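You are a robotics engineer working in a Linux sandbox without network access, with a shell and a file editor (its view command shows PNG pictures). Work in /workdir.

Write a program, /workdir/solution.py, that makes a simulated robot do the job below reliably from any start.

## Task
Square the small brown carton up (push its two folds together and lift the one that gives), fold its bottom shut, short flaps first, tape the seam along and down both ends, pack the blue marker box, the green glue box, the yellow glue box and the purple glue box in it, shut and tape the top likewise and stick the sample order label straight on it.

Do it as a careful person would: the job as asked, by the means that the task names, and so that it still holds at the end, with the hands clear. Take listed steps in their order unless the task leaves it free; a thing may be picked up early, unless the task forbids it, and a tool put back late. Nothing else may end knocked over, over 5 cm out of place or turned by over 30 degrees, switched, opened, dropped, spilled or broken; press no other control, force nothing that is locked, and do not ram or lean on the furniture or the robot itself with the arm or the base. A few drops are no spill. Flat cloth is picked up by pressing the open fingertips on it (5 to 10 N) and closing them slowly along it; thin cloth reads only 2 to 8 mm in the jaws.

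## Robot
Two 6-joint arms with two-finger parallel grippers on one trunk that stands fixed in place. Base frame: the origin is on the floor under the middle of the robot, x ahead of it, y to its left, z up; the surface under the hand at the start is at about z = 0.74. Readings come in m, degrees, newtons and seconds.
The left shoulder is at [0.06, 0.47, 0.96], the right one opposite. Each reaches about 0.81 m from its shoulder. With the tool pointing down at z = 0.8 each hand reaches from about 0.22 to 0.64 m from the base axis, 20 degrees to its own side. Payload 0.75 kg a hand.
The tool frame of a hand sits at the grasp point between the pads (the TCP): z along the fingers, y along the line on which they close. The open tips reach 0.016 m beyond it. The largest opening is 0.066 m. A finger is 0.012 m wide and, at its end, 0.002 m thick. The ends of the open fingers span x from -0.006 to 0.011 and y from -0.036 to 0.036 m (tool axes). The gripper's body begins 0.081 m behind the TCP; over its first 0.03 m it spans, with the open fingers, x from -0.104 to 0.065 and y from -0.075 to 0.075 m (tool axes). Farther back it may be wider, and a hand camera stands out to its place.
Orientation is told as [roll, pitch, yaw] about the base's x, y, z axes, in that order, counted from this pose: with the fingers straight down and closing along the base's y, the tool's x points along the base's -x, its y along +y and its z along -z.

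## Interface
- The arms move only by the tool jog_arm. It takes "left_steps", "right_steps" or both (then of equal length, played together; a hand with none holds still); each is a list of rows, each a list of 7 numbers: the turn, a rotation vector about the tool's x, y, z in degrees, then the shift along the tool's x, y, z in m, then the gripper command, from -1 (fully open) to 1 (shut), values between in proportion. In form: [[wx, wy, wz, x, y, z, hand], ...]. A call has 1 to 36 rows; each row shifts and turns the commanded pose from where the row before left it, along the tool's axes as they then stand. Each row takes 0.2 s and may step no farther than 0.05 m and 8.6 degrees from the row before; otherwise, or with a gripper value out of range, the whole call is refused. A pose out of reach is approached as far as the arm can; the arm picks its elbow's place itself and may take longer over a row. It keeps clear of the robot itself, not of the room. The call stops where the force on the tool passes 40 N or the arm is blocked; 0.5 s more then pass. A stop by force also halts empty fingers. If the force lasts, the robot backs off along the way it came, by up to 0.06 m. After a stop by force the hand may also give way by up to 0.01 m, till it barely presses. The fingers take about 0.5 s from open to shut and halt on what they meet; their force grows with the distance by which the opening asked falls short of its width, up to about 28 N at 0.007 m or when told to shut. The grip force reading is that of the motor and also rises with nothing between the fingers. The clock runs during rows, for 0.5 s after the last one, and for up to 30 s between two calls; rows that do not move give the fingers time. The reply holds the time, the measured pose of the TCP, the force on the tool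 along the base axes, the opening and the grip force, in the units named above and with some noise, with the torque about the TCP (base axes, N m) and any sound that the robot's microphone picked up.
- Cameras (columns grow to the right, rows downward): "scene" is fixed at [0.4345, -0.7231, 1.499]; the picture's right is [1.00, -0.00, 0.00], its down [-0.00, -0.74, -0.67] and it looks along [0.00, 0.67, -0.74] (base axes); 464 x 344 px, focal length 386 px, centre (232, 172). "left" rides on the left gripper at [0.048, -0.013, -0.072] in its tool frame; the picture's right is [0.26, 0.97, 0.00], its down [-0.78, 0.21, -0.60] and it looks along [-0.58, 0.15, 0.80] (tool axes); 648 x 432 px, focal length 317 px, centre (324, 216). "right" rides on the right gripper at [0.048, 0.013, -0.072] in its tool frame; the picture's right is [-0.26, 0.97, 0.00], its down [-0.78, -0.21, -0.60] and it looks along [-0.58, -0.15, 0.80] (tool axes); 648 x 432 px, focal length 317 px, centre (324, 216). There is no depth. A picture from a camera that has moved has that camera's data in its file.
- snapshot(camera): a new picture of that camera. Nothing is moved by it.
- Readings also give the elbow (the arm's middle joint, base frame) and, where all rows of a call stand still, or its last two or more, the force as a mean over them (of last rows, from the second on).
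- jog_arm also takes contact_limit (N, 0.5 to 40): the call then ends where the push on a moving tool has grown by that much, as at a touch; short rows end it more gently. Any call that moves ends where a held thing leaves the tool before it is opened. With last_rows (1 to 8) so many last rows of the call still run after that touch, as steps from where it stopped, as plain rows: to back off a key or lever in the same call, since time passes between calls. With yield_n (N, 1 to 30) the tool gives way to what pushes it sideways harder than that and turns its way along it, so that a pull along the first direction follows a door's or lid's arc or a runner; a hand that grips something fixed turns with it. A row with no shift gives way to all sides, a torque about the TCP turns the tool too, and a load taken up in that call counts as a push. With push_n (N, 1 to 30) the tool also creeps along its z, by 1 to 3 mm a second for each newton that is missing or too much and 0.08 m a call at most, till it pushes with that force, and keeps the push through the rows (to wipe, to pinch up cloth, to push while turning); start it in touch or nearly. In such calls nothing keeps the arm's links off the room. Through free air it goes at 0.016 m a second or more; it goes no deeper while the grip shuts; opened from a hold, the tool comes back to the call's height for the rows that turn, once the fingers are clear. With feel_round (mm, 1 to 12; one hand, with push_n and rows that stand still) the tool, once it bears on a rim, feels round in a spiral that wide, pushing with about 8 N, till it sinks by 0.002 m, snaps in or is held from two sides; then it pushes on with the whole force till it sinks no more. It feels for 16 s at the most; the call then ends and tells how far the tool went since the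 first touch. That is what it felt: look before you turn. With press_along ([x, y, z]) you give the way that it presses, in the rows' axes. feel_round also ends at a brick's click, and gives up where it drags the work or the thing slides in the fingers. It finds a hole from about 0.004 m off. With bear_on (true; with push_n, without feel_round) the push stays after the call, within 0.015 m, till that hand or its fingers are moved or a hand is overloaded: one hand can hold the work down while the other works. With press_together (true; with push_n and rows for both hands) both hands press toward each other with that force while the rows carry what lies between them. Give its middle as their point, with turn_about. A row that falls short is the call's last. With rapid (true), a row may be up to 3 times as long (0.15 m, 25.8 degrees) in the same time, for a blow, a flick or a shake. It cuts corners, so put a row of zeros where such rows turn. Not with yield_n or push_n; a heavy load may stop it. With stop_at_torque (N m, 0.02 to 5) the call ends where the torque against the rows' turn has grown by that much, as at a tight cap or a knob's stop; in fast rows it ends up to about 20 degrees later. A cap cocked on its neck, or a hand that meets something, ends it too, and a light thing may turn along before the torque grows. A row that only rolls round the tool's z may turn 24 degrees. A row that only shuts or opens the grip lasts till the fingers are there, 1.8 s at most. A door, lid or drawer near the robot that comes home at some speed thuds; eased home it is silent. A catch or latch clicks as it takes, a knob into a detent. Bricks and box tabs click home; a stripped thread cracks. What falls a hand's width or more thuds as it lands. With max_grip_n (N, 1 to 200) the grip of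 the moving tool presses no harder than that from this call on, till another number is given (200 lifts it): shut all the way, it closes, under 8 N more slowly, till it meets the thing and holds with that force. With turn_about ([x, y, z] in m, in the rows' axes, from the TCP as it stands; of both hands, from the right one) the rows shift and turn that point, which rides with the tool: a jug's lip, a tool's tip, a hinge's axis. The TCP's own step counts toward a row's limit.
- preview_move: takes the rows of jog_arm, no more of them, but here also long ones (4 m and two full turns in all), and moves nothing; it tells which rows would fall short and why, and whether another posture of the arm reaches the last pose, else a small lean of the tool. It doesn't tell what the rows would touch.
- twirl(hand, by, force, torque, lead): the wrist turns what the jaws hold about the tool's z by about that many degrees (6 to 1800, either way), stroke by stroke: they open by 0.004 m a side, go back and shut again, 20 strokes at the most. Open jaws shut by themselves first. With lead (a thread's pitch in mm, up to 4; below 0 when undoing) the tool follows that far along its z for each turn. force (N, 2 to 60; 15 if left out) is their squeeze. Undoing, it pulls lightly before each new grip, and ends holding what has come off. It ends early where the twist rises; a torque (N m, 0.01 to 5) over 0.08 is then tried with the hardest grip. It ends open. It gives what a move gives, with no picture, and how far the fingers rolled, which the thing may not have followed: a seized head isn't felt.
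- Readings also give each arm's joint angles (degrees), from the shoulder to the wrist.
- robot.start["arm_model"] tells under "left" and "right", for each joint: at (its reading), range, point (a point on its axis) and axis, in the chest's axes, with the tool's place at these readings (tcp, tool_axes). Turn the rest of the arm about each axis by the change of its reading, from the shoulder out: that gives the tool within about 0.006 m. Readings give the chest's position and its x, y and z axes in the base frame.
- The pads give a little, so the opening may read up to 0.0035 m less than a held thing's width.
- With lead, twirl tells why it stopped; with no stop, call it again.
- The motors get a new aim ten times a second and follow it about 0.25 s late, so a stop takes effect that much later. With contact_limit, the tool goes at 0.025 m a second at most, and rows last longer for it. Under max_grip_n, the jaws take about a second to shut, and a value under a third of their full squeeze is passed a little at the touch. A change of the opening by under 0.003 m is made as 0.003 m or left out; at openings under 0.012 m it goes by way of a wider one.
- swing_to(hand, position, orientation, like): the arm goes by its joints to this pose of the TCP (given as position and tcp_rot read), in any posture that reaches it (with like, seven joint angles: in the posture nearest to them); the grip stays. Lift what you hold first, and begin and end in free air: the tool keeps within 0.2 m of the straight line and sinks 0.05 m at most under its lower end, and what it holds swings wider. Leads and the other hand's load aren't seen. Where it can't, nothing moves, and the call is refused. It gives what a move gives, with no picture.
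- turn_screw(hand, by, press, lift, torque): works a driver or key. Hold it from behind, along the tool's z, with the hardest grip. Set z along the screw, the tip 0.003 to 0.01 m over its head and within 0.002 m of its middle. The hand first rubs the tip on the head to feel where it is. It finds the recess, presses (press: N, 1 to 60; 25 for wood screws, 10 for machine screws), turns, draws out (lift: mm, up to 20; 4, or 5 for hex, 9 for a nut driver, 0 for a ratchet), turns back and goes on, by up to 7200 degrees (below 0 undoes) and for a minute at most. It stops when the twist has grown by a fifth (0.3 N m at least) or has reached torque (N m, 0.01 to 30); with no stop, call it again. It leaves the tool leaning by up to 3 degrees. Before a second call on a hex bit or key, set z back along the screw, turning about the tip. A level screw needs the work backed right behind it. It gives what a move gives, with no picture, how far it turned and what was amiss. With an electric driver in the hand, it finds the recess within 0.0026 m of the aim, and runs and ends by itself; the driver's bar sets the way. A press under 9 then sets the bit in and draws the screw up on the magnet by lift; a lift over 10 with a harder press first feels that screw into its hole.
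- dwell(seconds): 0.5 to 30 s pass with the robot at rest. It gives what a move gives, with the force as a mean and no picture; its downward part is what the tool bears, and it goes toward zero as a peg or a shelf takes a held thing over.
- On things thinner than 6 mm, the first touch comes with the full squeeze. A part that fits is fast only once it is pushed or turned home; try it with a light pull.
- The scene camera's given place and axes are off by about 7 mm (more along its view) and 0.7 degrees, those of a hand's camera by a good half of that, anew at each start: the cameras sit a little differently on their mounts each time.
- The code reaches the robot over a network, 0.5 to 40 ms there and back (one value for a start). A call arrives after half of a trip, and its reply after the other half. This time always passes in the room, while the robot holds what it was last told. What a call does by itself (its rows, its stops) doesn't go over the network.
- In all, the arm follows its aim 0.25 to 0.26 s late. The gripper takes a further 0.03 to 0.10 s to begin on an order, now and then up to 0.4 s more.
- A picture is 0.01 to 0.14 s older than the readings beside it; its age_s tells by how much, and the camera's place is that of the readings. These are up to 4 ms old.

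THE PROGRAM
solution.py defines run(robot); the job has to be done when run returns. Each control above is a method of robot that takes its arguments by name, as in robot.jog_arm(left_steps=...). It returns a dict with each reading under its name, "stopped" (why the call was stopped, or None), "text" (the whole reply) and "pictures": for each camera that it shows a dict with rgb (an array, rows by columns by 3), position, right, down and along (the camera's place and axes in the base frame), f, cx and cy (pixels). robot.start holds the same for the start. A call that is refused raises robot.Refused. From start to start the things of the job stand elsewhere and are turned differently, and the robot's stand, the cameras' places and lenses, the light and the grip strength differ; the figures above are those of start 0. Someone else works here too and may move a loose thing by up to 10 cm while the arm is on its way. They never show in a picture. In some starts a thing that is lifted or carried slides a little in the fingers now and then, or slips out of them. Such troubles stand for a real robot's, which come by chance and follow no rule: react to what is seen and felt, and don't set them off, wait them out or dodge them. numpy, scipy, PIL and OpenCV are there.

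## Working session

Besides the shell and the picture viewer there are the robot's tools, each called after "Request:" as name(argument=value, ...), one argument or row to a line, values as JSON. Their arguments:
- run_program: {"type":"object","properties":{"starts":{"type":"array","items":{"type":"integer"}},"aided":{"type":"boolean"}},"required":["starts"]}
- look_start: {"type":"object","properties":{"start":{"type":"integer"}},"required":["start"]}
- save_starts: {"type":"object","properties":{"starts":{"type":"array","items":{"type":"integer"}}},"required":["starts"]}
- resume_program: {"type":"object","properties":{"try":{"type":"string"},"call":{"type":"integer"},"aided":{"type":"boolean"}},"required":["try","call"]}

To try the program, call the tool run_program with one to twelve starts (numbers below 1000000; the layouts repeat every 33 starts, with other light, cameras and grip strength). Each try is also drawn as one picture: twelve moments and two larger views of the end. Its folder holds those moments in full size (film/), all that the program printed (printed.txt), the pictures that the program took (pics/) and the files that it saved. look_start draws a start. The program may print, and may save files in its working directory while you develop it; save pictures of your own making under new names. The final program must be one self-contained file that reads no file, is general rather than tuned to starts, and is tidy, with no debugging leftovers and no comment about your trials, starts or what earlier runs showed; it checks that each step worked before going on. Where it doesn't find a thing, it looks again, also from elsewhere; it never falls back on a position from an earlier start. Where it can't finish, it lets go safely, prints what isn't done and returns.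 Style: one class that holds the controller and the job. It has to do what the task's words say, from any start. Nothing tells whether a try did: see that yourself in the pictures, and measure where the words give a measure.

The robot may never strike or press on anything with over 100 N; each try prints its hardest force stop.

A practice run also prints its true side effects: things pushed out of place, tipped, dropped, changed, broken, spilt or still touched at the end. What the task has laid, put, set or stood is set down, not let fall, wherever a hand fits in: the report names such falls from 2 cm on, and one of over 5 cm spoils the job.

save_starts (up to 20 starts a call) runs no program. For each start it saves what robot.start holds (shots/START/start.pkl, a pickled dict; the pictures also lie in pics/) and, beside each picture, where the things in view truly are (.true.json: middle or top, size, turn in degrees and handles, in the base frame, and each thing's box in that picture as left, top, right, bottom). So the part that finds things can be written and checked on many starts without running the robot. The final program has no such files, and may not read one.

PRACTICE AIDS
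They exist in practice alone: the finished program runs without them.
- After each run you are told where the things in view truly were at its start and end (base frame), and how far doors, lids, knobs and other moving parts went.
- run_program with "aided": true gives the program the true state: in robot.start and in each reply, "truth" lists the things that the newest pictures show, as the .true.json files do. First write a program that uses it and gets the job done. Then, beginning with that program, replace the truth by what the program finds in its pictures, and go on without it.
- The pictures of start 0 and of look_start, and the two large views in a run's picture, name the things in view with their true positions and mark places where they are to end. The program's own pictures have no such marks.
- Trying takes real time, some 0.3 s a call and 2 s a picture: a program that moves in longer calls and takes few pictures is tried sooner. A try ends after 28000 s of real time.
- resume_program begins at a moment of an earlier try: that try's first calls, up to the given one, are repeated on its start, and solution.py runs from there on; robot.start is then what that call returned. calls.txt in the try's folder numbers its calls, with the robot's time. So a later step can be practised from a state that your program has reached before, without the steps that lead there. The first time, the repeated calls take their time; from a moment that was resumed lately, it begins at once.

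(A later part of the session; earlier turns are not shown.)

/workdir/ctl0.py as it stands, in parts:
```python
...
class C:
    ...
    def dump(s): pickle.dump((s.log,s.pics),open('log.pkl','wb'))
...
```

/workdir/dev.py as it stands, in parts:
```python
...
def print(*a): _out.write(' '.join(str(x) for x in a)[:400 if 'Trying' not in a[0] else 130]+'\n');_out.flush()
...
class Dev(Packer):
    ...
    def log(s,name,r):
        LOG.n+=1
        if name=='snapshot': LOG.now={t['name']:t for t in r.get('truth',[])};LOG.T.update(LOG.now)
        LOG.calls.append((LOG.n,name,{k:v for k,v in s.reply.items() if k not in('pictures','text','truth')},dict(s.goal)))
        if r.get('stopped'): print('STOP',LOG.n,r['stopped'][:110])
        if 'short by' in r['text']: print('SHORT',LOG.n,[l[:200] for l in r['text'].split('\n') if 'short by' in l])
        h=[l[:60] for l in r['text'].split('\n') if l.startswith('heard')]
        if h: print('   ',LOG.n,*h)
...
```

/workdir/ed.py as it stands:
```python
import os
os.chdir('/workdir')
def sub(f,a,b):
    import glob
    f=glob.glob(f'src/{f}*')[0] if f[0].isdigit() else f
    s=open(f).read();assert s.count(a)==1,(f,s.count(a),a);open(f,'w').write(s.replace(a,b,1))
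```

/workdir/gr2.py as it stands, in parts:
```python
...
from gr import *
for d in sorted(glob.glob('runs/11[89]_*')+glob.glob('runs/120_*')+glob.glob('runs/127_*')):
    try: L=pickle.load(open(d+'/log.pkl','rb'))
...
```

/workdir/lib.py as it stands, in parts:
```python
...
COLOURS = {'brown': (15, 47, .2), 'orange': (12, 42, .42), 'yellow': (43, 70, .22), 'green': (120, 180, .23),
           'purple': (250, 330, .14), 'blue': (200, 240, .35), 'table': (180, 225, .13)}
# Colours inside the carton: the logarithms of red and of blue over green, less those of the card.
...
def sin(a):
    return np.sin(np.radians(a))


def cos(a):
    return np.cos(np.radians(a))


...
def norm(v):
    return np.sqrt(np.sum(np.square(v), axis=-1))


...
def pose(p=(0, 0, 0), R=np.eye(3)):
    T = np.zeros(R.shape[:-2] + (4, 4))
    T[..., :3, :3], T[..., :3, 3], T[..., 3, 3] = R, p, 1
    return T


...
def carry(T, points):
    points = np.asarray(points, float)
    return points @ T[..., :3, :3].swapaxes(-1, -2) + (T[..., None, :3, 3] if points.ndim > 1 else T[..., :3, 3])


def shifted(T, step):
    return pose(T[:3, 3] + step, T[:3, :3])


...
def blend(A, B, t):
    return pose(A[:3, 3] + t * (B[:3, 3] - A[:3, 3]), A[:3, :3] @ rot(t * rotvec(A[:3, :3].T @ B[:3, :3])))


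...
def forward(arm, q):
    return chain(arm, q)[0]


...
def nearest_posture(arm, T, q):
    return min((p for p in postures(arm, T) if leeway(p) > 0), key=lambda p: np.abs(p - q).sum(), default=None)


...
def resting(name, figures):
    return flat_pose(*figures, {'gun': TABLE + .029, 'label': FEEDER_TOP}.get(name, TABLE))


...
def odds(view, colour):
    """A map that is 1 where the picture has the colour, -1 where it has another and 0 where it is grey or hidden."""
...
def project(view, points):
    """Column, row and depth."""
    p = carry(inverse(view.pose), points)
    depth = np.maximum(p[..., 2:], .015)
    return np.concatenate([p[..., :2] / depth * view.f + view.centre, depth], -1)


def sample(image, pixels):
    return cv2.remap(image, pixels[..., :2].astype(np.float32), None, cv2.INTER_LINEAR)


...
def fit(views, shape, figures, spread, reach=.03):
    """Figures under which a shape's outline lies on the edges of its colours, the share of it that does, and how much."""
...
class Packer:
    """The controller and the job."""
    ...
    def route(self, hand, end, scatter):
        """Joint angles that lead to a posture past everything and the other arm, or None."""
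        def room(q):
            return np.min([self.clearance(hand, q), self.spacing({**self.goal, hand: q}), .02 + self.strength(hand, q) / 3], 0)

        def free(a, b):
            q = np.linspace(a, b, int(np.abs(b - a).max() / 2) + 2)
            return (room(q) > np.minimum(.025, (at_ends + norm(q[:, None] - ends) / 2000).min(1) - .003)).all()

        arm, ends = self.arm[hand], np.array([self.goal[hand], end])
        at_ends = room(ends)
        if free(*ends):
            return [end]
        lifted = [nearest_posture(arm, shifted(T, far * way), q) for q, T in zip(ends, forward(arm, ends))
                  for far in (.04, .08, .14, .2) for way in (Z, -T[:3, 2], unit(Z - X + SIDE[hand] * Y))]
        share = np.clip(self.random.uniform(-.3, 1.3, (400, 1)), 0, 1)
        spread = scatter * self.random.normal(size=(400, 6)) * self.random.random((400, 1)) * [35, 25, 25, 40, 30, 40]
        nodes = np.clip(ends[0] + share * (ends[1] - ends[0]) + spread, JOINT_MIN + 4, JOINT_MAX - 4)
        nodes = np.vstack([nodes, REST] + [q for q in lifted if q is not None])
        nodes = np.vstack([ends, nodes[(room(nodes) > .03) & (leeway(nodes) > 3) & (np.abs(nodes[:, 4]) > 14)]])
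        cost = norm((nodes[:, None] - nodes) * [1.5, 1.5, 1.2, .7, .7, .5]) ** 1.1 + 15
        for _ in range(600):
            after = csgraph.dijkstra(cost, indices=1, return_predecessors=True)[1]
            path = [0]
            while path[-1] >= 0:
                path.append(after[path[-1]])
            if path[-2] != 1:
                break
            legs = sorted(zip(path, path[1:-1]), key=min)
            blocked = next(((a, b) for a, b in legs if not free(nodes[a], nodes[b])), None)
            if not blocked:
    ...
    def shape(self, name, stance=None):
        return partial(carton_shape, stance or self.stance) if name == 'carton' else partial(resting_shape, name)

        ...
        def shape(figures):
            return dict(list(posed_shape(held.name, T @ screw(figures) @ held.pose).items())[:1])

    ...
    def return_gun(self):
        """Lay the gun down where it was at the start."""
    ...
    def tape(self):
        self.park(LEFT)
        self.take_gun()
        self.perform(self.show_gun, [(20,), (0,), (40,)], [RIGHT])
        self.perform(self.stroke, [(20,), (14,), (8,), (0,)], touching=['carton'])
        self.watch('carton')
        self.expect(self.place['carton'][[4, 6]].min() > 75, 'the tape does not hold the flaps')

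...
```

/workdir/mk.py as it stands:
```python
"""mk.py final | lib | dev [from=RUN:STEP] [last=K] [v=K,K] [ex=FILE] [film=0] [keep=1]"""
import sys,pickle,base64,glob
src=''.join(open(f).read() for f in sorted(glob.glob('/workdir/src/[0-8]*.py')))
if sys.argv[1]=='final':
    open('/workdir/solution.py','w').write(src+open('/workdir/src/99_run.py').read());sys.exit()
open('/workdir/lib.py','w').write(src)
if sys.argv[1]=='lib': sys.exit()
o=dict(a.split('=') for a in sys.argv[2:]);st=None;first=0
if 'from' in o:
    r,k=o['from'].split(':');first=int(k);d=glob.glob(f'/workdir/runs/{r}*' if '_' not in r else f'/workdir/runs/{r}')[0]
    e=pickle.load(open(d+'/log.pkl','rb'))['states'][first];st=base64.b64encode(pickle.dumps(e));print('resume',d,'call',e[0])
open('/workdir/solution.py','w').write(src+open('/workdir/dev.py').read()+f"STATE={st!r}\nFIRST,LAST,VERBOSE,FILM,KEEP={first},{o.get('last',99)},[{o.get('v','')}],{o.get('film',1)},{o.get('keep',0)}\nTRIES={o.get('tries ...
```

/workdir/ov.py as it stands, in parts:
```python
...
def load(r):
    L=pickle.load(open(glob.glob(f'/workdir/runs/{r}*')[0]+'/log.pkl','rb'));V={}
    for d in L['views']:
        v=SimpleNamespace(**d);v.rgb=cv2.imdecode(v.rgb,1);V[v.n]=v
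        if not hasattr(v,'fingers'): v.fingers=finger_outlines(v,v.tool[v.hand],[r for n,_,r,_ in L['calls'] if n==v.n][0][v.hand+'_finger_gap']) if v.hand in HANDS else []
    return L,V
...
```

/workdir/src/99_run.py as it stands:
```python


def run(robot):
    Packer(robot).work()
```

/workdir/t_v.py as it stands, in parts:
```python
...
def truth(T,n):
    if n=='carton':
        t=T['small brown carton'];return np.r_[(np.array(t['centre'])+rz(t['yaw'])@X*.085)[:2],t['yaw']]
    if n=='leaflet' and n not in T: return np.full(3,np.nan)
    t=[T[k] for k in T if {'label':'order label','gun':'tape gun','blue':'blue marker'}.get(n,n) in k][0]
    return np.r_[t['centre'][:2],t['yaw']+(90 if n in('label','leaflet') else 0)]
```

```bash
cd /workdir && cat ov.py | head -30; cat src/08_vision.py
```

```text
"""ov.py RUN n,n,... [cols scale] : hand views with the outline of the noted shapes; green = on colour edge"""
import sys,glob,pickle,lib
from lib import *
from t_v import mont
def load(r):
    L=pickle.load(open(glob.glob(f'/workdir/runs/{r}*')[0]+'/log.pkl','rb'));V={}
    for d in L['views']:
        v=SimpleNamespace(**d);v.rgb=cv2.imdecode(v.rgb,1);V[v.n]=v
        if not hasattr(v,'fingers'): v.fingers=finger_outlines(v,v.tool[v.hand],[r for n,_,r,_ in L['calls'] if n==v.n][0][v.hand+'_finger_gap']) if v.hand in HANDS else []
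    return L,V
def draw(im,v,sh):
    for col,parts in sh.items():
        px=project(v,np.array(parts));w,nr=outline(px,im.shape[:2]);P=(w@px.reshape(-1,3))[:,:2]
        if not len(P): continue
        i,o=(sample(odds(v,col),(P+k*nr)[None])[0] for k in(-4,4))
        for p,a,b in zip(P,i,o): cv2.circle(im,tuple(np.int32(p*4)),6,(0,255,0) if min(a,-b)>.4 else(255,0,0) if a<-.5 else(255,0,255) if b>.5 else(255,255,0),-1,cv2.LINE_AA,2)
    return im
def shapes(v,names):
    S=[]
    for n in names:
        if n=='held': S+=[posed_shape(h.name,v.tool[k]@h.pose) for k,h in v.held.items() if h]
        else: S.append(carton_shape(v.stance,v.place[n]) if n=='carton' else resting_shape(n,v.place[n]))
    return S
if __name__=='__main__':
    L,V=load(sys.argv[1]);W=[]
    for a in sys.argv[2].split(','):
        n,*names=a.split(':');v=V[int(n)];im=v.rgb.copy()
        for sh in shapes(v,names or['carton']): draw(im,v,sh)
        W.append(im)
    mont(W,'/workdir/v/a.png',int(sys.argv[3]) if len(sys.argv)>3 else 2,float(sys.argv[4]) if len(sys.argv)>4 else 1.)


# ---- Finding shapes in pictures


def white_balance(views):
    """The colour of the brightest of the pale pixels that are not burnt out."""
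    pixels = np.vstack([view.rgb[::2, ::2].reshape(-1, 3) for view in views]).astype(float)
    pale = pixels[(pixels.max(1) < 230) & (pixels.min(1) > .72 * pixels.max(1))]
    pale = pale[np.argsort(-pale.min(1))[:len(pixels) // 50]]
    return np.median(pale / pale.mean(1, keepdims=True), axis=0) if len(pale) > 100 else np.ones(3)


def odds(view, colour):
    """A map that is 1 where the picture has the colour, -1 where it has another and 0 where it is grey or hidden."""
    def over(value, least, width):
        return np.clip((value - least) / width + .5, 0, 1)

    if colour not in view.odds:
        rgb = cv2.GaussianBlur((view.rgb / 255 / view.white).astype(np.float32), (0, 0), .6)
        hue, saturation, value = cv2.split(cv2.cvtColor(rgb, cv2.COLOR_RGB2HSV))
        saturation = saturation * value / (value + .03)
        if colour == 'white':
            view.odds[colour] = 2 * over(-saturation, -.14, .06) * over(value, .55, .2) - 1
        else:
            low, high, least = COLOURS[colour]
            saturation = saturation * (1 + over(value, .79, .16))
            has = over(hue, low, 5) * over(-hue, -high, 5) * over(saturation, least, .1)
            if colour == 'blue':
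                has = has * over(saturation * (hue - 180) / 60, .245, .06)
            known = np.maximum(over(saturation, .14, .06), over(value, .65, .1) * (colour == 'brown'))
            view.odds[colour] = has - (1 - has) * known
        for corners in view.fingers:
            cv2.fillConvexPoly(view.odds[colour], cv2.convexHull(np.int32(corners)), 0)
    return view.odds[colour]


def project(view, points):
    """Column, row and depth."""
    p = carry(inverse(view.pose), points)
    depth = np.maximum(p[..., 2:], .015)
    return np.concatenate([p[..., :2] / depth * view.f + view.centre, depth], -1)


def sample(image, pixels):
    return cv2.remap(image, pixels[..., :2].astype(np.float32), None, cv2.INTER_LINEAR)


def finger_outlines(view, tool, gap):
    """Pixels between which the camera's own fingers hide the room."""
    tip, root = (project(view, carry(tool, block((-.8 * x, gap / 2, z), (x, gap / 2 + y, z)) * [[[1, 1, 1]], [[1, -1, 1]]]))[..., :2]
                 for x, y, z in ((.009, .003, .018), (.024, .022, -.04)))
    return np.hstack([tip, tip + 4 * (root - tip)])


def level(z):
    return np.dstack([GRID, np.full(GRID.shape[:2], z)])


def overhead(views, colour, z):
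    """The odds of a colour on a level plane, as the views that look down on it have them."""
    points, total, weight = level(z), 0., .3
    for view in views:
        seen = sample(odds(view, colour), project(view, points)) * np.clip(unit(view.pose[:3, 3] - points)[..., 2], 0, 1) ** 3
        total, weight = total + seen, weight + np.abs(seen)
    return total / weight


def search(views, shape, figures, allowed, count):
    """Some likely figures, with different yaws, of a shape that may be anywhere on the allowed part of the grid."""
    def score(yaw):
        total = 0
        for colour, parts in shape(np.r_[0, 0, yaw, figures[3:]]).items():
            size = int(np.abs(np.array(parts)[..., :2]).max() / CELL) + 5
            inside = np.zeros((2 * size + 1,) * 2, np.uint8)
            for corners in [np.vstack(parts)] if colour == 'brown' else parts:
                cv2.fillConvexPoly(inside, cv2.convexHull(np.int32(corners[:, 1::-1] / CELL + size + .5)), 1)
            rim = cv2.dilate(inside, np.ones((7, 7))) - inside
            total = total + cv2.filter2D(maps[colour], -1, inside / inside.sum() - rim / rim.sum())
        return np.where(allowed, total, -9)

    maps = {colour: overhead(views, colour, np.mean(parts, axis=(0, 1))[2]) for colour, parts in shape(figures).items()}
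    yaws = figures[2] + np.arange(-90, 90, 10)
    scores = np.array([score(yaw) for yaw in yaws])
    for _ in range(count):
        k, i, j = np.unravel_index(scores.argmax(), scores.shape)
        scores[np.abs(yaws - yaws[k]) < 25] = -9
        yield np.r_[GRID[i, j], yaws[k], figures[3:]]


def outline(pixels, size):
    """Points on the outline of projected cuboids, as weights on their corners, and its outward normals there."""
    flat, mask, pieces = pixels.reshape(-1, 3)[:, :2], np.zeros(size, np.uint8), []
    for k, corners in enumerate(np.clip(pixels[..., :2], -3e4, 3e4)):
        a = cv2.convexHull(corners.astype(np.float32), returnPoints=False).ravel()
        cv2.fillConvexPoly(mask, np.int32(corners[a] * 16), 255, shift=4)
        pieces.append(np.c_[a, np.roll(a, -1)] + 8 * k)
    a, b = np.vstack(pieces).T
    counts = np.minimum(norm(flat[b] - flat[a]) / 5 + .7, 200).astype(int)
    share = (np.arange(counts.sum()) - np.repeat(np.cumsum(counts) - counts, counts) + .5) / np.repeat(counts, counts)
    a, b = np.repeat(a, counts), np.repeat(b, counts)
    weights = np.eye(len(flat))[a] * (1 - share[:, None]) + np.eye(len(flat))[b] * share[:, None]
    points, normals = weights @ flat, unit(flat[b] - flat[a])[:, ::-1] * [1, -1]
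    keep = ((points > 3) & (points < np.array(size[::-1]) - 4)).all(1)
    keep[keep] = mask[tuple(np.int32(points[keep] + 2 * normals[keep] + .5).T[::-1])] == 0
    return weights[keep], normals[keep]


def fit(views, shape, figures, spread, reach=.03):
    """Figures under which a shape's outline lies on the edges of its colours, the share of it that does, and how much."""
    prior, figures, steps = figures, np.array(figures, float), np.arange(-13, 14)
    for reach in np.r_[np.geomspace(reach, .005, 7), .005, .005]:
        shapes = [shape(figures + e) for e in np.vstack([0 * figures, np.diag(spread) / 100])]
        H, g = np.eye(len(figures)), (prior - figures) / spread
        right = wrong = 0
        for view, colour in product(views, shapes[0]):
            pixels = project(view, np.array([s[colour] for s in shapes]))
            weights, normals = outline(pixels[0], view.rgb.shape[:2])
            if not len(weights):
                continue
            pixels = weights @ pixels.reshape(len(shapes), -1, 3)
            points, scale = pixels[0, :, :2], 1 / (weights @ (view.f / project(view, np.vstack(shapes[0][colour]))[:, 2]))
            pitch = np.maximum(1, reach / scale / 10)
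            profile = sample(odds(view, colour), points[:, None] + (pitch[:, None] * steps)[..., None] * normals[:, None])
            windows = np.lib.stride_tricks.sliding_window_view(profile, 7, axis=1)
            inner, outer = windows[..., :3].mean(-1), -windows[..., 4:].mean(-1)
            best = np.arange(len(points)), (np.minimum(np.minimum(inner, outer), .8) - .02 * np.abs(steps[3:-3])).argmax(1)
            miss = (steps[3:-3][best[1]] + windows[best][:, 2:5].sum(1) / 2) * pitch * scale
            edge, noise = np.minimum(inner, outer)[best] > .4, .0007 + scale
            weight = edge / (noise ** 2 + reach ** 2 / 16 + miss ** 2) / 6
            J = np.sum((pixels[1:, :, :2] - points) * normals, -1) * scale * 100
            H, g = H + J * weight @ J.T, g + J @ (weight * miss)
            on = edge & (np.abs(miss) < .001 + 1.5 * noise)
            right, wrong = right + on.sum(), wrong + np.sum(~on & ((inner[:, 8] < -.5) | (outer[:, 12] < -.5)))
        figures = figures + np.linalg.solve(H, g) * spread
    return SimpleNamespace(figures=figures, share=right / (right + wrong + 1), count=right, wrong=wrong,
                           doubt=np.sqrt(np.diag(np.linalg.inv(H))) * spread)


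def levelling(views, things):
    """The small motion of the whole picture of the room that puts things, given as shape and figures, on the table."""
    def raised(shape, f):
        return {colour: np.array(parts) + f[3] * Z for colour, parts in shape(f[:3]).items()}

    fits = [fit(views, partial(raised, shape), np.r_[figures, 0], np.array([.05, .05, 20, .01]), .015) for shape, figures in things]
    x, y, _, z = np.array([f.figures for f in fits]).T
    doubt = np.array([.0008 + f.doubt[3] for f in fits])
    height, along, across = np.linalg.lstsq(np.vstack([np.c_[np.ones(len(x)), x - .45, y] / doubt[:, None], np.diag([0, 200, 100])]),
                                            np.r_[z / doubt, 0, 0, 0], rcond=None)[0]
    return turned(pose(-height * Z), np.degrees([-across, along, 0]), np.array([.45, 0, TABLE]))


def correction(view, shapes):
    """The small motion of a camera that brings known shapes into their places in its picture."""
    def moved(f):
        T = view.pose @ inverse(screw(f)) @ inverse(view.pose)
        return {colour: carry(T, parts) for shape in shapes for colour, parts in shape.items()}

    return screw(fit([view], moved, np.zeros(6), np.array([.007, .007, .012, .7, .7, .7]), .025).figures)


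def patch(view, plane, colour):
    """The points, 2 mm apart, of the largest patch of a colour on a level plane inside the carton, in the plane's axes."""
    points = np.mgrid[-.118:.119:.002, -.086:.087:.002, 0:1].T[0]
    rgb = np.log(sample(cv2.GaussianBlur(view.rgb, (0, 0), 1), project(view, carry(plane, points))) + 8.)
    tint = rgb[..., ::2] - rgb[..., 1:2]
    nearest = norm(tint[..., None, :] - np.median(tint, axis=(0, 1)) - list(TINTS.values())).argmin(-1)
    seen = cv2.morphologyEx(cv2.medianBlur(np.uint8(nearest == list(TINTS).index(colour)), 3), cv2.MORPH_CLOSE, np.ones((7, 7)))
    count, labels = cv2.connectedComponents(seen)
    return max((points[labels == k] for k in range(1, count)), key=len, default=np.zeros((0, 3)))


def table_top(views):
    """A block over that part of the table which holds the things."""
    seen = overhead(views, 'table', TABLE) > .2
    x, y = GRID[:, 0, 0], GRID[0, :, 1]
    near = x[np.argmax(seen[:, np.abs(y + .02) < .57].mean(1) > .2)]
    across = y[seen[(x > near) & (x < .7)].mean(0) > .25]
    return block([near, across.min(initial=-.5), 0], [.8, across.max(initial=.4), 1])
```

```bash
cd /workdir && python3 ov.py 127_start307 249:gun,251:gun,253:gun,364:carton 2 1
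```

```text
Traceback (most recent call last):
  File "/workdir/ov.py", line 30, in <module>
    mont(W,'/workdir/v/a.png',int(sys.argv[3]) if len(sys.argv)>3 else 2,float(sys.argv[4]) if len(sys.argv)>4 else 1.)
    ~~~~^^^^^^^^^^^^^^^^^^^^^^^^^^^^^^^^^^^^^^^^^^^^^^^^^^^^^^^^^^^^^^^^^^^^^^^^^^^^^^^^^^^^^^^^^^^^^^^^^^^^^^^^^^^^^^^
  File "/workdir/t_v.py", line 9, in mont
    cv2.imwrite(name,np.vstack([np.hstack(ims[i:i+cols]) for i in range(0,len(ims),cols)])[:,:,::-1])
                                ~~~~~~~~~^^^^^^^^^^^^^^^
ValueError: all the input array dimensions except for the concatenation axis must match exactly, but along dimension 0, the array at index 0 has size 432 and the array at index 1 has size 344
```

View /workdir/v/a.png

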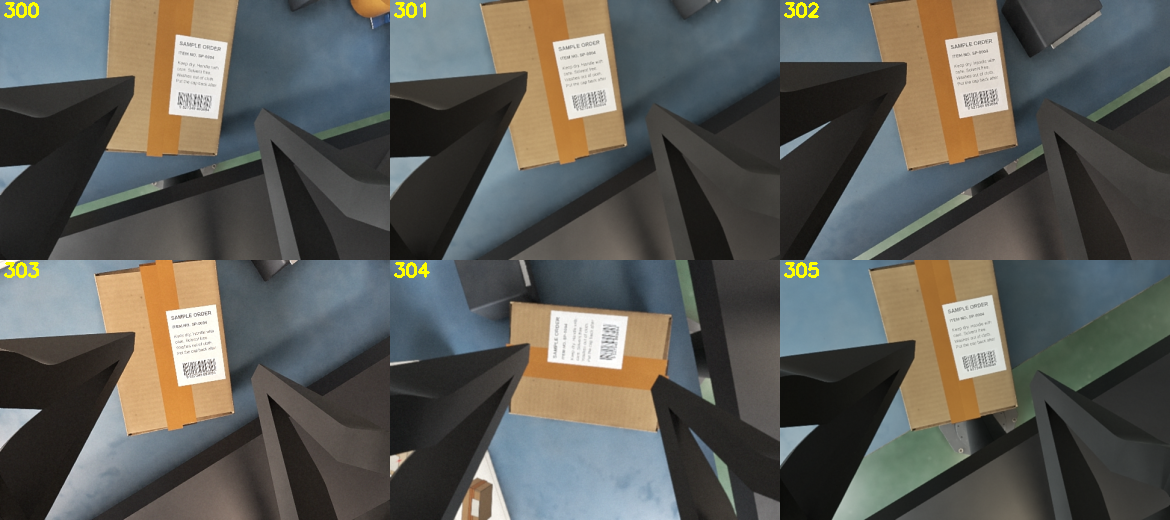

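```bash
cd /workdir && python3 ov.py 127_start307 249:gun,251:gun,253:gun,269:gun 2 1
```

```text
(no output)
```

View /workdir/v/a.png

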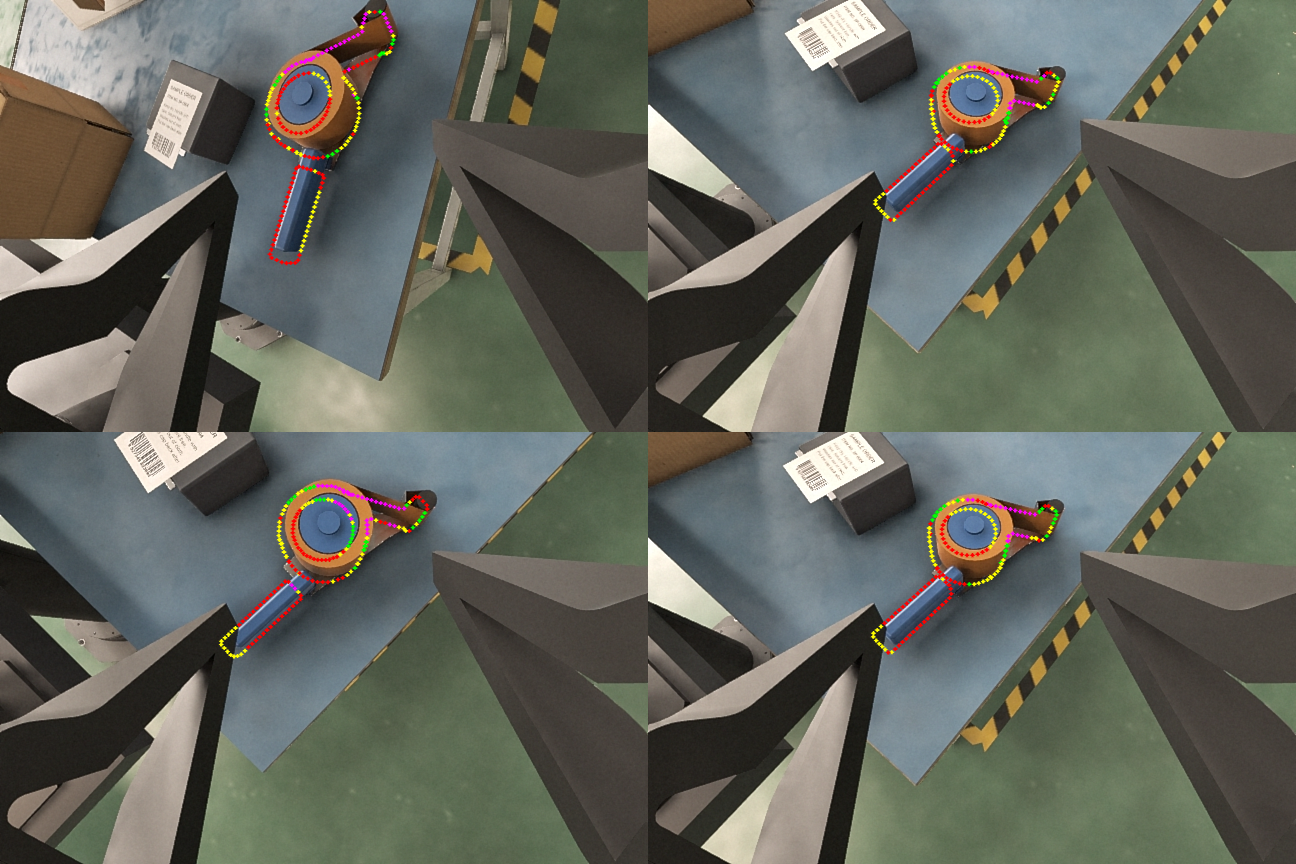

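```bash
cd /workdir && cat > bl.py <<'E'
import glob,pickle,sys
from ov import *
rows=[]
for d in sorted(glob.glob('runs/11[0489]_*')+glob.glob('runs/120_*')+glob.glob('runs/127_*')+glob.glob('runs/10[16]_*')+glob.glob('runs/112_*')):
    try: L=pickle.load(open(d+'/log.pkl','rb'))
    except Exception: continue
    out={}
    for dv in L['views']:
        v=SimpleNamespace(**dv)
        if v.hand=='scene' or v.white is None: continue
        items=[]
        if v.hand=='right' and not v.held['right'] and v.step in(6,7,16,17) and 'gun' in v.place:
            T=resting('gun',v.place['gun']);items=[('handle',carry(T,[(x,-.017+y,.012) for x in np.linspace(-.13,-.06,8) for y in(-.004,0,.004)])),('hub',carry(T,[(.039+.022*cos(a),.0075+.022*sin(a),.025) for a in range(0,360,20)])),('tab',carry(T,[(x,-.017+y,-.029) for x in np.linspace(-.14,-.06,8) for y in(-.05,.05)]))]
        if v.hand=='left' and not v.held['left'] and v.step==13 and 'blue' in v.place:
            T=resting('blue',v.place['blue']);items=[('box',carry(T,[(x,y,.04) for x in np.linspace(-.06,.06,12) for y in(-.016,.016)])),('tabl',carry(T,[(x,y,0) for x in np.linspace(-.06,.06,12) for y in(-.035,.035)]))]
        if not items: continue
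        rgb=cv2.imdecode(v.rgb,1);hsv=cv2.cvtColor((rgb/255/v.white).astype(np.float32),cv2.COLOR_RGB2HSV)
        if v.step==13 and norm(v.pose[:2,3]-v.place['blue'][:2])>.15: continue
        for k,P in items:
            p=project(v,P);ok=(p[:,0]>5)&(p[:,0]<640)&(p[:,1]>5)&(p[:,1]<425)
            if ok.sum()>8:
                h,s,val=np.median(sample(hsv,p[ok][None])[0],0);s=s*val/(val+.03);out.setdefault(k,[]).append((h,s,s*(h-180)/60))
        out['w'+v.hand[0]]=v.white
    if 'handle' in out: print(d[5:].replace('start',''),' '.join('%s %.0f %.2f %.2f|'%(k,*np.median(out[k],0)) for k in('handle','hub','tab','box','tabl') if k in out),np.round(out['wr'],2))
E
python3 bl.py
```

```text
101_121 handle 216 0.53 0.31| hub 216 0.54 0.32| tab 209 0.24 0.11| box 217 0.61 0.38| tabl 214 0.41 0.23| [1.01 1.   0.99]
101_122 handle 216 0.55 0.32| hub 216 0.49 0.29| tab 210 0.29 0.14| box 218 0.60 0.39| tabl 210 0.30 0.15| [1.01 1.01 0.98]
101_123 handle 215 0.52 0.31| hub 217 0.44 0.27| tab 212 0.26 0.14| [1.04 1.   0.96]
101_124 handle 216 0.59 0.35| hub 215 0.57 0.34| tab 211 0.25 0.13| box 219 0.40 0.26| tabl 211 0.34 0.18| [0.98 1.01 1.01]
106_127 handle 214 0.52 0.29| hub 123 0.52 -0.50| tab 205 0.26 0.11| box 216 0.64 0.38| tabl 206 0.28 0.12| [1.   1.02 0.99]
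106_128 handle 215 0.52 0.30| hub 216 0.48 0.29| tab 209 0.28 0.14| box 218 0.64 0.41| tabl 214 0.41 0.23| [1.01 1.   0.99]
106_129 handle 215 0.50 0.29| hub 217 0.46 0.26| tab 208 0.24 0.12| [1.06 1.   0.94]
106_130 handle 216 0.55 0.33| tab 212 0.29 0.16| box 220 0.50 0.33| tabl 214 0.37 0.21| [1.02 1.   0.98]
110_109 handle 216 0.50 0.30| hub 217 0.52 0.31| tab 212 0.25 0.13| box 216 0.63 0.38| tabl 212 0.35 0.18| [1. 1. 1.]
110_112 handle 215 0.49 0.29| hub 216 0.48 0.29| tab 208 0.27 0.13| box 216 0.57 0.34| tabl 211 0.29 0.15| [1.01 1.01 0.98]
110_114 handle 216 0.47 0.28| hub 217 0.44 0.28| tab 210 0.23 0.12| box 219 0.45 0.29| tabl 213 0.33 0.18| [1.02 1.01 0.95]
110_117 handle 215 0.50 0.29| hub 216 0.50 0.30| tab 210 0.28 0.14| [1.   1.01 0.99]
112_117 handle 215 0.50 0.29| hub 216 0.48 0.29| tab 210 0.29 0.15| box 216 0.64 0.38| tabl 210 0.33 0.17| [1.   1.01 0.99]
112_118 handle 216 0.46 0.27| hub 216 0.46 0.28| tab 209 0.25 0.12| box 219 0.55 0.36| tabl 210 0.25 0.13| [1.03 1.01 0.96]
112_126 handle 215 0.48 0.28| hub 216 0.46 0.27| tab 208 0.27 0.12| box 218 0.69 0.43| tabl 209 0.32 0.15| [1.02 1.   0.98]
114_119 handle 217 0.49 0.30| hub 217 0.49 0.30| tab 210 0.28 0.14| box 218 0.66 0.43| tabl 213 0.37 0.20| [1.01 1.   0.99]
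114_131 handle 216 0.50 0.30| hub 217 0.49 0.30| tab 210 0.29 0.14| box 217 0.55 0.34| tabl 212 0.33 0.18| [0.97 1.02 1.01]
114_137 handle 215 0.52 0.30| hub 215 0.52 0.30| tab 208 0.25 0.11| box 217 0.66 0.41| tabl 209 0.31 0.15| [0.99 1.02 0.99]
114_159 handle 216 0.51 0.31| hub 216 0.51 0.30| tab 211 0.29 0.15| box 218 0.70 0.44| tabl 206 0.28 0.12| [0.99 1.01 1.  ]
118_200 handle 215 0.54 0.32| hub 216 0.52 0.31| tab 206 0.17 0.08| box 218 0.56 0.36| tabl 212 0.29 0.15| [1. 1. 1.]
118_204 handle 216 0.48 0.29| hub 217 0.45 0.27| tab 209 0.27 0.13| box 217 0.65 0.41| tabl 211 0.36 0.19| [1.02 1.   0.98]
118_205 handle 216 0.45 0.27| hub 216 0.44 0.26| tab 209 0.27 0.13| box 217 0.69 0.43| tabl 208 0.29 0.14| [1.03 1.02 0.95]
118_207 handle 215 0.48 0.28| hub 215 0.46 0.27| tab 206 0.26 0.11| box 218 0.69 0.43| tabl 209 0.31 0.15| [1.04 1.01 0.95]
119_210 handle 216 0.46 0.28| hub 216 0.45 0.27| tab 209 0.25 0.12| box 218 0.60 0.39| tabl 211 0.32 0.17| [1.03 1.01 0.95]
119_212 handle 216 0.53 0.32| hub 216 0.53 0.32| tab 213 0.31 0.17| box 217 0.48 0.29| tabl 210 0.33 0.17| [1.01 1.   0.99]
119_214 handle 217 0.44 0.27| hub 217 0.43 0.27| tab 210 0.24 0.12| box 217 0.57 0.35| tabl 211 0.32 0.16| [1.03 1.   0.94]
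119_216 handle 215 0.48 0.28| hub 215 0.51 0.30| tab 207 0.25 0.12| box 216 0.62 0.38| tabl 208 0.31 0.15| [1.01 1.01 0.97]
120_219 handle 215 0.48 0.28| hub 215 0.47 0.27| tab 207 0.22 0.10| box 217 0.64 0.39| tabl 210 0.33 0.16| [1.03 1.01 0.95]
120_222 handle 216 0.50 0.30| hub 216 0.42 0.25| tab 209 0.27 0.13| box 218 0.70 0.44| tabl 212 0.32 0.17| [0.99 1.01 1.  ]
120_223 handle 216 0.53 0.32| hub 215 0.53 0.30| tab 210 0.26 0.13| box 219 0.43 0.28| tabl 206 0.28 0.12| [0.99 1.   1.01]
120_224 handle 215 0.45 0.26| hub 216 0.48 0.28| tab 208 0.24 0.11| box 217 0.41 0.25| tabl 212 0.25 0.14| [1.05 0.99 0.95]
120_226 handle 215 0.52 0.30| hub 217 0.46 0.28| tab 211 0.26 0.12| box 219 0.60 0.39| tabl 213 0.25 0.14| [1.02 1.01 0.97]
120_227 handle 214 0.48 0.27| hub 215 0.47 0.27| tab 207 0.25 0.11| box 217 0.67 0.41| tabl 207 0.29 0.13| [1.01 1.   0.98]
120_228 handle 216 0.49 0.30| hub 216 0.48 0.29| tab 211 0.24 0.13| box 218 0.61 0.39| tabl 211 0.33 0.17| [1.02 1.   0.98]
127_307 handle 215 0.43 0.25| hub 215 0.43 0.25| tab 205 0.18 0.08| box 216 0.62 0.37| tabl 208 0.32 0.15| [1.01 1.   0.99]
127_308 handle 216 0.46 0.27| hub 217 0.42 0.26| tab 208 0.25 0.11| box 218 0.61 0.39| tabl 209 0.26 0.13| [1.04 1.01 0.95]
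```

```bash
cd /workdir && cat > bl2.py <<'E'
import glob,pickle,sys,lib
from ov import *
from multiprocessing import Pool
def over(value, least, width): return np.clip((value - least) / width + .5, 0, 1)
def blue(view,mode):
    rgb = cv2.GaussianBlur((view.rgb / 255 / view.white).astype(np.float32), (0, 0), .6)
    hue, saturation, value = cv2.split(cv2.cvtColor(rgb, cv2.COLOR_RGB2HSV))
    saturation = saturation * value / (value + .03)
    low, high, least = COLOURS['blue']
    saturation = saturation * (1 + over(value, .79, .16))
    b=saturation * (hue - 180) / 60
    t=np.median(b[(hue>190)&(hue<240)&(saturation>.1)]);view.t=t
    th,least={0:(.245,.35),1:(.215,.33),2:(t+.08,.3),3:(.15+.5*t,.3),4:(.11+.75*t,.3),5:(.17+.5*t,.3)}[mode]
    has = over(hue, low, 5) * over(-hue, -high, 5) * over(saturation, least, .1)*over(b,th,.06)
    known=over(saturation, .14, .06);o=has - (1 - has) * known
    for corners in view.fingers: cv2.fillConvexPoly(o, cv2.convexHull(np.int32(corners)), 0)
    return o
def one(d):
    cv2.setNumThreads(1)
    try: L,V=load(d[5:])
    except Exception: return []
    R=[]
    for v in V.values():
        if v.white is None or v.step==0: continue
        for name,key,hand,steps in('gun','blue tape gun','right',(6,7,16,17)),('blue','blue marker box','left',(1,13)):
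            if v.hand not in(hand,'scene') or v.held[hand] or v.step not in steps or key not in v.truth: continue
            t=v.truth[key]
            if t['centre'][2]>.775 or t['tilt']>3: continue
            f=np.r_[t['centre'][:2],t['yaw']];p=project(v,np.array(t['centre']))
            if not(60<p[0]<v.rgb.shape[1]-60 and 50<p[1]<v.rgb.shape[0]-50): continue
            r=[]
            for m in range(6):
                v.odds['blue']=blue(v,m);F=fit([v],partial(resting_shape,name),f+(.004,-.004,2),np.array([.03,.03,15]))
                r.append((F.share,F.count,norm((F.figures-f)[:2])*1e3,abs((F.figures-f)[2])))
            R.append((d[5:],v.n,name+(v.hand=='scene')*'S',v.t,r))
    return R
if __name__=='__main__':
    D=sorted(glob.glob('runs/11[0489]_*')+glob.glob('runs/120_*')+glob.glob('runs/127_*')+glob.glob('runs/10[16]_*')+glob.glob('runs/112_*'))
    R=sum(Pool(4).map(one,D),[]);pickle.dump(R,open('bl2.pkl','wb'))
    for name in'gun','blue','gunS','blueS':
        A=np.array([r[4] for r in R if r[2]==name]);print(name,len(A),'t',np.percentile([r[3] for r in R if r[2]==name],[2,50,98]).round(2))
        for m in range(6): print('  ',m,'share',np.percentile(A[:,m,0],[1,5,20,50]).round(2),'count',np.percentile(A[:,m,1],[1,5,50]).round(),'err',np.percentile(A[:,m,2],[50,95,99]).round(1),np.percentile(A[:,m,3],[50,95,99]).round(1))
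E
nproc; time OMP_NUM_THREADS=1 python3 bl2.py
```

```text
2
gun 218 t [0.06 0.11 0.15]
   0 share [0.41 0.54 0.62 0.69] count [ 51.  85. 159.] err [ 5.  16.  17.8] [1.1 3.8 4.6]
   1 share [0.56 0.62 0.71 0.8 ] count [ 79.  95. 183.] err [ 5.1 15.9 17.3] [0.9 2.6 3.6]
   2 share [0.66 0.69 0.78 0.84] count [100. 112. 198.] err [ 4.9 15.8 17. ] [1.  2.1 3. ]
   3 share [0.61 0.66 0.75 0.82] count [ 97. 107. 194.] err [ 5.  15.8 17.1] [1.  2.1 3.3]
   4 share [0.63 0.69 0.78 0.84] count [101. 109. 201.] err [ 4.9 15.8 17. ] [1.  2.1 3.1]
   5 share [0.55 0.61 0.68 0.76] count [ 84.  97. 175.] err [ 4.9 15.9 17.3] [0.9 3.  4. ]
blue 178 t [0.11 0.14 0.17]
   0 share [0.   0.5  0.83 0.98] count [ 0. 10. 68.] err [ 4.9 11.7 31.4] [0.5 2.  6.3]
   1 share [0.   0.51 0.84 0.98] count [ 0. 11. 68.] err [ 5.  12.5 36.6] [0.5 2.  3.2]
   2 share [0.   0.53 0.89 0.98] count [ 0.  9. 68.] err [ 5.  12.3 35.3] [0.5 1.7 2.1]
   3 share [0.   0.53 0.86 0.98] count [ 0.  9. 68.] err [ 5.  12.2 37. ] [0.4 1.9 2.4]
   4 share [0.   0.5  0.85 0.98] count [ 0.  9. 68.] err [ 5.  12.  34.2] [0.5 1.9 2.2]
   5 share [0.   0.56 0.88 0.98] count [ 0. 11. 70.] err [ 4.9 11.7 31.3] [0.5 2.  2.6]
gunS 29 t [0.12 0.15 0.19]
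   0 share [0.6  0.63 0.75 0.89] count [23. 32. 49.] err [ 4.9 12.4 14.7] [0.7 1.9 2.1]
   1 share [0.64 0.67 0.77 0.89] count [25. 33. 50.] err [ 4.7 12.4 14.5] [0.7 2.  2. ]
   2 share [0.62 0.64 0.77 0.89] count [24. 32. 51.] err [ 4.8 11.7 14.4] [0.7 1.8 2.1]
   3 share [0.62 0.65 0.77 0.89] count [26. 32. 51.] err [ 4.7 11.9 14.3] [0.8 1.7 1.8]
   4 share [0.62 0.67 0.79 0.89] count [20. 31. 51.] err [ 4.7 11.8 14.5] [0.8 1.7 1.8]
   5 share [0.59 0.61 0.76 0.89] count [20. 33. 50.] err [ 5.  12.  14.6] [0.8 2.  2. ]
blueS 74 t [0.08 0.14 0.17]
   0 share [0.   0.   0.4  0.74] count [0. 0. 8.] err [ 5.3 11.7 15.6] [1.6 4.1 5. ]
   1 share [0.   0.   0.46 0.83] count [ 0.  0. 10.] err [ 5.6 10.6 12.7] [1.5 3.8 4.5]
   2 share [0.   0.   0.5  0.84] count [ 0.  0. 11.] err [ 5.2 10.5 11.1] [1.1 3.  3.8]
   3 share [0.   0.   0.5  0.83] count [ 0.  0. 10.] err [ 5.3 10.4 11.2] [1.2 3.1 3.7]
   4 share [0.   0.   0.5  0.85] count [ 0.  0. 11.] err [ 5.4 10.4 11.9] [1.1 3.1 3.6]
   5 share [0.   0.   0.43 0.82] count [0. 0. 9.] err [ 5.3 10.2 12.3] [1.2 3.5 4.5]
real	0m51.349s
user	1m31.507s
sys	0m4.050s
```

```bash
cd /workdir && cp -r src src_a && cat > e1.py <<'E'
from ed import *
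sub('08',"""                has = has * over(saturation * (hue - 180) / 60, .245, .06)
""","""                depth = saturation * (hue - 180) / 60
                table = np.median(np.append(depth[(hue > 190) & (hue < high) & (saturation > .1)], .13))
                has = has * over(depth, np.clip(table, .08, .17) + .08, .06)
""")
sub('00',"'blue': (200, 240, .35)","'blue': (200, 240, .3)")
sub('20','''"""Joint angles that lead to a posture past everything and the other arm, or None."""''','''"""Joint angles that lead to a posture past everything and the other arm and tilt a load little, or None."""''')
sub('20',"""        arm, ends = self.arm[hand], np.array([self.goal[hand], end])
        at_ends = room(ends)
""","""        def tilt(q):
            return norm(forward(arm, q)[..., None, 2, :3] - poses[:, 2, :3]).min(-1)

        arm, ends = self.arm[hand], np.array([self.goal[hand], end])
        at_ends, poses = room(ends), forward(arm, ends)
""")
sub('20',"for q, T in zip(ends, forward(arm, ends))","for q, T in zip(ends, poses)")
sub('20',"""        share = np.clip(self.random.uniform""","""        lifted += [nearest_posture(arm, shifted(blend(*poses, share), far * Z), ends[0] + share * (end - ends[0]))
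                   for share in (.2, .4, .6, .8) for far in (.04, .12, .2)]
        share = np.clip(self.random.uniform""")
sub('20',"""        for _ in range(600):
""","""        if self.held[hand]:
            cost += 150 * (tilt(nodes)[:, None] ** 2 + tilt(nodes) ** 2 + 2 * tilt((nodes[:, None] + nodes) / 2) ** 2)
        for _ in range(600):
""")
E
python3 e1.py; cp lib.py lib_old.py; python3 mk.py lib; cat > rt.py <<'E'
import glob,pickle,time,sys,importlib
from types import SimpleNamespace
import numpy as np
for mod in 'lib_old','lib':
  M=importlib.import_module(mod);print(mod)
  for d in sorted(glob.glob('runs/120_*')+glob.glob('runs/127_*')+glob.glob('runs/119_*')):
    L=pickle.load(open(d+'/log.pkl','rb'))
    if 16 not in L['states']: continue
    c=M.Packer.__new__(M.Packer);vars(c).update(pickle.loads(L['states'][16][1]));c.rehearsal=True;legs=[]
    def travel(ends,T=c.travel):
        if c.held['right'] and 'right' in ends and not deep[0]:
            t=time.process_time();w=c.route('right',ends['right'],1) or c.route('right',ends['right'],2)
            if w:
                P=np.vstack([np.linspace(a,b,10) for a,b in zip([c.goal['right']]+w,w)]);G=(M.forward(c.arm['right'],P)@c.held['right'].pose)
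                legs.append('%d legs len%.0f gz%.2f z%.2f %.1fs'%(len(w),np.abs(np.diff(P,axis=0)).max(1).sum(),(-G[:,2,2]).max(),G[:,2,3].max(),time.process_time()-t))
            else: legs.append('none')
        return M.Packer.travel(c,ends)
    deep=[0]
    def feasible(a,*v):
        deep[0]+=1
        try: return M.Packer.feasible(c,a,*v)
        finally: deep[0]-=1
    c.travel=travel;c.feasible=feasible
    try: c.tape();c.return_gun()
    except RuntimeError as e: legs.append(str(e))
    print(d[5:],' | '.join(legs))
E
OMP_NUM_THREADS=1 python3 rt.py
```

```text
lib_oldTraceback (most recent call last):
  File "/workdir/rt.py", line 24, in <module>
    try: c.tape();c.return_gun()
         ~~~~~~^^
  File "/workdir/lib_old.py", line 1762, in tape
    self.take_gun()
    ~~~~~~~~~~~~~^^
  File "/workdir/lib_old.py", line 1671, in take_gun
    self.perform(action, product(SLANTS, (0, 9, -9)), [RIGHT], ['gun', 'table'])
    ~~~~~~~~~~~~^^^^^^^^^^^^^^^^^^^^^^^^^^^^^^^^^^^^^^^^^^^^^^^^^^^^^^^^^^^^^^^^
  File "/workdir/lib_old.py", line 887, in perform
    if self.feasible(action, *variant):
       ~~~~~~~~~~~~~^^^^^^^^^^^^^^^^^^
  File "/workdir/rt.py", line 21, in feasible
    try: return M.Packer.feasible(c,a,*v)
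                ~~~~~~~~~~~~~~~~~^^^^^^^^
  File "/workdir/lib_old.py", line 873, in feasible
    action(*variant)
    ~~~~~~^^^^^^^^^^
  File "/workdir/lib_old.py", line 1664, in action
    self.expect(abs(self.opening(RIGHT) - .023) < .006, 'the gun is not in the fingers')
                    ~~~~~~~~~~~~^^^^^^^
  File "/workdir/lib_old.py", line 698, in opening
    return self.reply[hand + '_finger_gap']
           ^^^^^^^^^^
AttributeError: 'Packer' object has no attribute 'reply'
```

```bash
cd /workdir && sed -i "s/c.rehearsal=True;legs=\[\]/c.rehearsal=True;legs=[];c.reply=L['calls'][-1][2]/" rt.py && OMP_NUM_THREADS=1 python3 rt.py
```

```text
lib_old
119_start210 3 legs len187 gz0.21 z1.08 0.9s | 1 legs len73 gz0.00 z1.08 0.0s | 3 legs len187 gz0.33 z1.13 5.0s
119_start212 3 legs len174 gz0.11 z1.08 2.8s | 1 legs len71 gz0.00 z1.08 0.0s | 2 legs len174 gz-0.00 z1.09 3.2s
119_start214 3 legs len174 gz0.21 z1.15 1.9s | 1 legs len72 gz0.00 z1.08 0.0s | 4 legs len155 gz0.00 z1.08 0.5s
119_start216 2 legs len205 gz0.45 z1.08 0.8s | 1 legs len72 gz0.00 z1.08 0.0s | 3 legs len199 gz0.04 z1.10 3.6s
120_start219 3 legs len181 gz0.23 z1.08 2.5s | 1 legs len72 gz0.00 z1.08 0.0s | 3 legs len167 gz-0.00 z1.04 0.3s
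120_start222 3 legs len174 gz0.20 z1.15 2.9s | 1 legs len72 gz0.00 z1.08 0.0s | 3 legs len161 gz0.04 z1.10 0.3s
120_start223 3 legs len182 gz0.32 z1.08 0.9s | 1 legs len73 gz0.00 z1.08 0.0s | 2 legs len171 gz0.03 z1.09 1.3s
120_start224 2 legs len195 gz0.42 z1.12 0.8s | 1 legs len72 gz0.00 z1.08 0.0s | 3 legs len183 gz0.13 z1.12 0.6s
120_start227 1 legs len112 gz-0.98 z1.08 0.0s | 1 legs len72 gz0.00 z1.08 0.0s | 1 legs len116 gz0.01 z1.07 0.0s
120_start228 2 legs len209 gz0.24 z1.08 1.8s | 1 legs len72 gz0.00 z1.08 0.0s | 3 legs len167 gz-0.00 z1.04 0.3s
127_start307 3 legs len191 gz0.28 z1.08 0.8s | 1 legs len73 gz0.00 z1.08 0.0s | 3 legs len185 gz0.16 z1.08 2.3s
127_start308 3 legs len174 gz0.16 z1.08 3.2s | 1 legs len71 gz0.00 z1.08 0.0s | 3 legs len143 gz0.00 z1.06 0.2s
lib
119_start210 3 legs len279 gz-0.37 z1.08 5.6s | 1 legs len73 gz0.00 z1.08 0.0s | 3 legs len199 gz0.00 z1.07 10.8s
119_start212 none | 1 legs len71 gz0.00 z1.08 0.0s | 3 legs len169 gz-0.00 z1.04 4.4s
119_start214 none | 1 legs len72 gz0.00 z1.08 0.0s | 3 legs len164 gz0.03 z1.06 9.1s
119_start216 3 legs len340 gz-0.28 z1.08 3.3s | 1 legs len72 gz0.00 z1.08 0.0s | 2 legs len209 gz0.00 z1.07 9.9s
120_start219 3 legs len214 gz-0.48 z1.10 13.2s | 1 legs len72 gz0.00 z1.08 0.0s | 4 legs len248 gz0.01 z1.04 16.9s
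120_start222 3 legs len218 gz-0.39 z1.08 16.9s | 1 legs len72 gz0.00 z1.08 0.0s | 3 legs len187 gz-0.00 z1.07 12.3s
120_start223 none | 1 legs len73 gz0.00 z1.08 0.0s | 3 legs len187 gz0.00 z1.07 9.5s
120_start224 3 legs len403 gz-0.33 z1.08 7.8s | 1 legs len72 gz0.00 z1.08 0.0s | 4 legs len244 gz0.00 z1.08 12.2s
120_start227 1 legs len112 gz-0.98 z1.08 0.0s | 1 legs len72 gz0.00 z1.08 0.0s | 1 legs len116 gz0.01 z1.07 0.0s
120_start228 3 legs len334 gz-0.36 z1.24 13.5s | 1 legs len72 gz0.00 z1.08 0.0s | none
127_start307 none | 1 legs len73 gz0.00 z1.08 0.0s | none
127_start308 3 legs len258 gz-0.29 z1.08 15.5s | 1 legs len71 gz0.00 z1.08 0.0s | 3 legs len179 gz0.00 z1.06 12.2s
```

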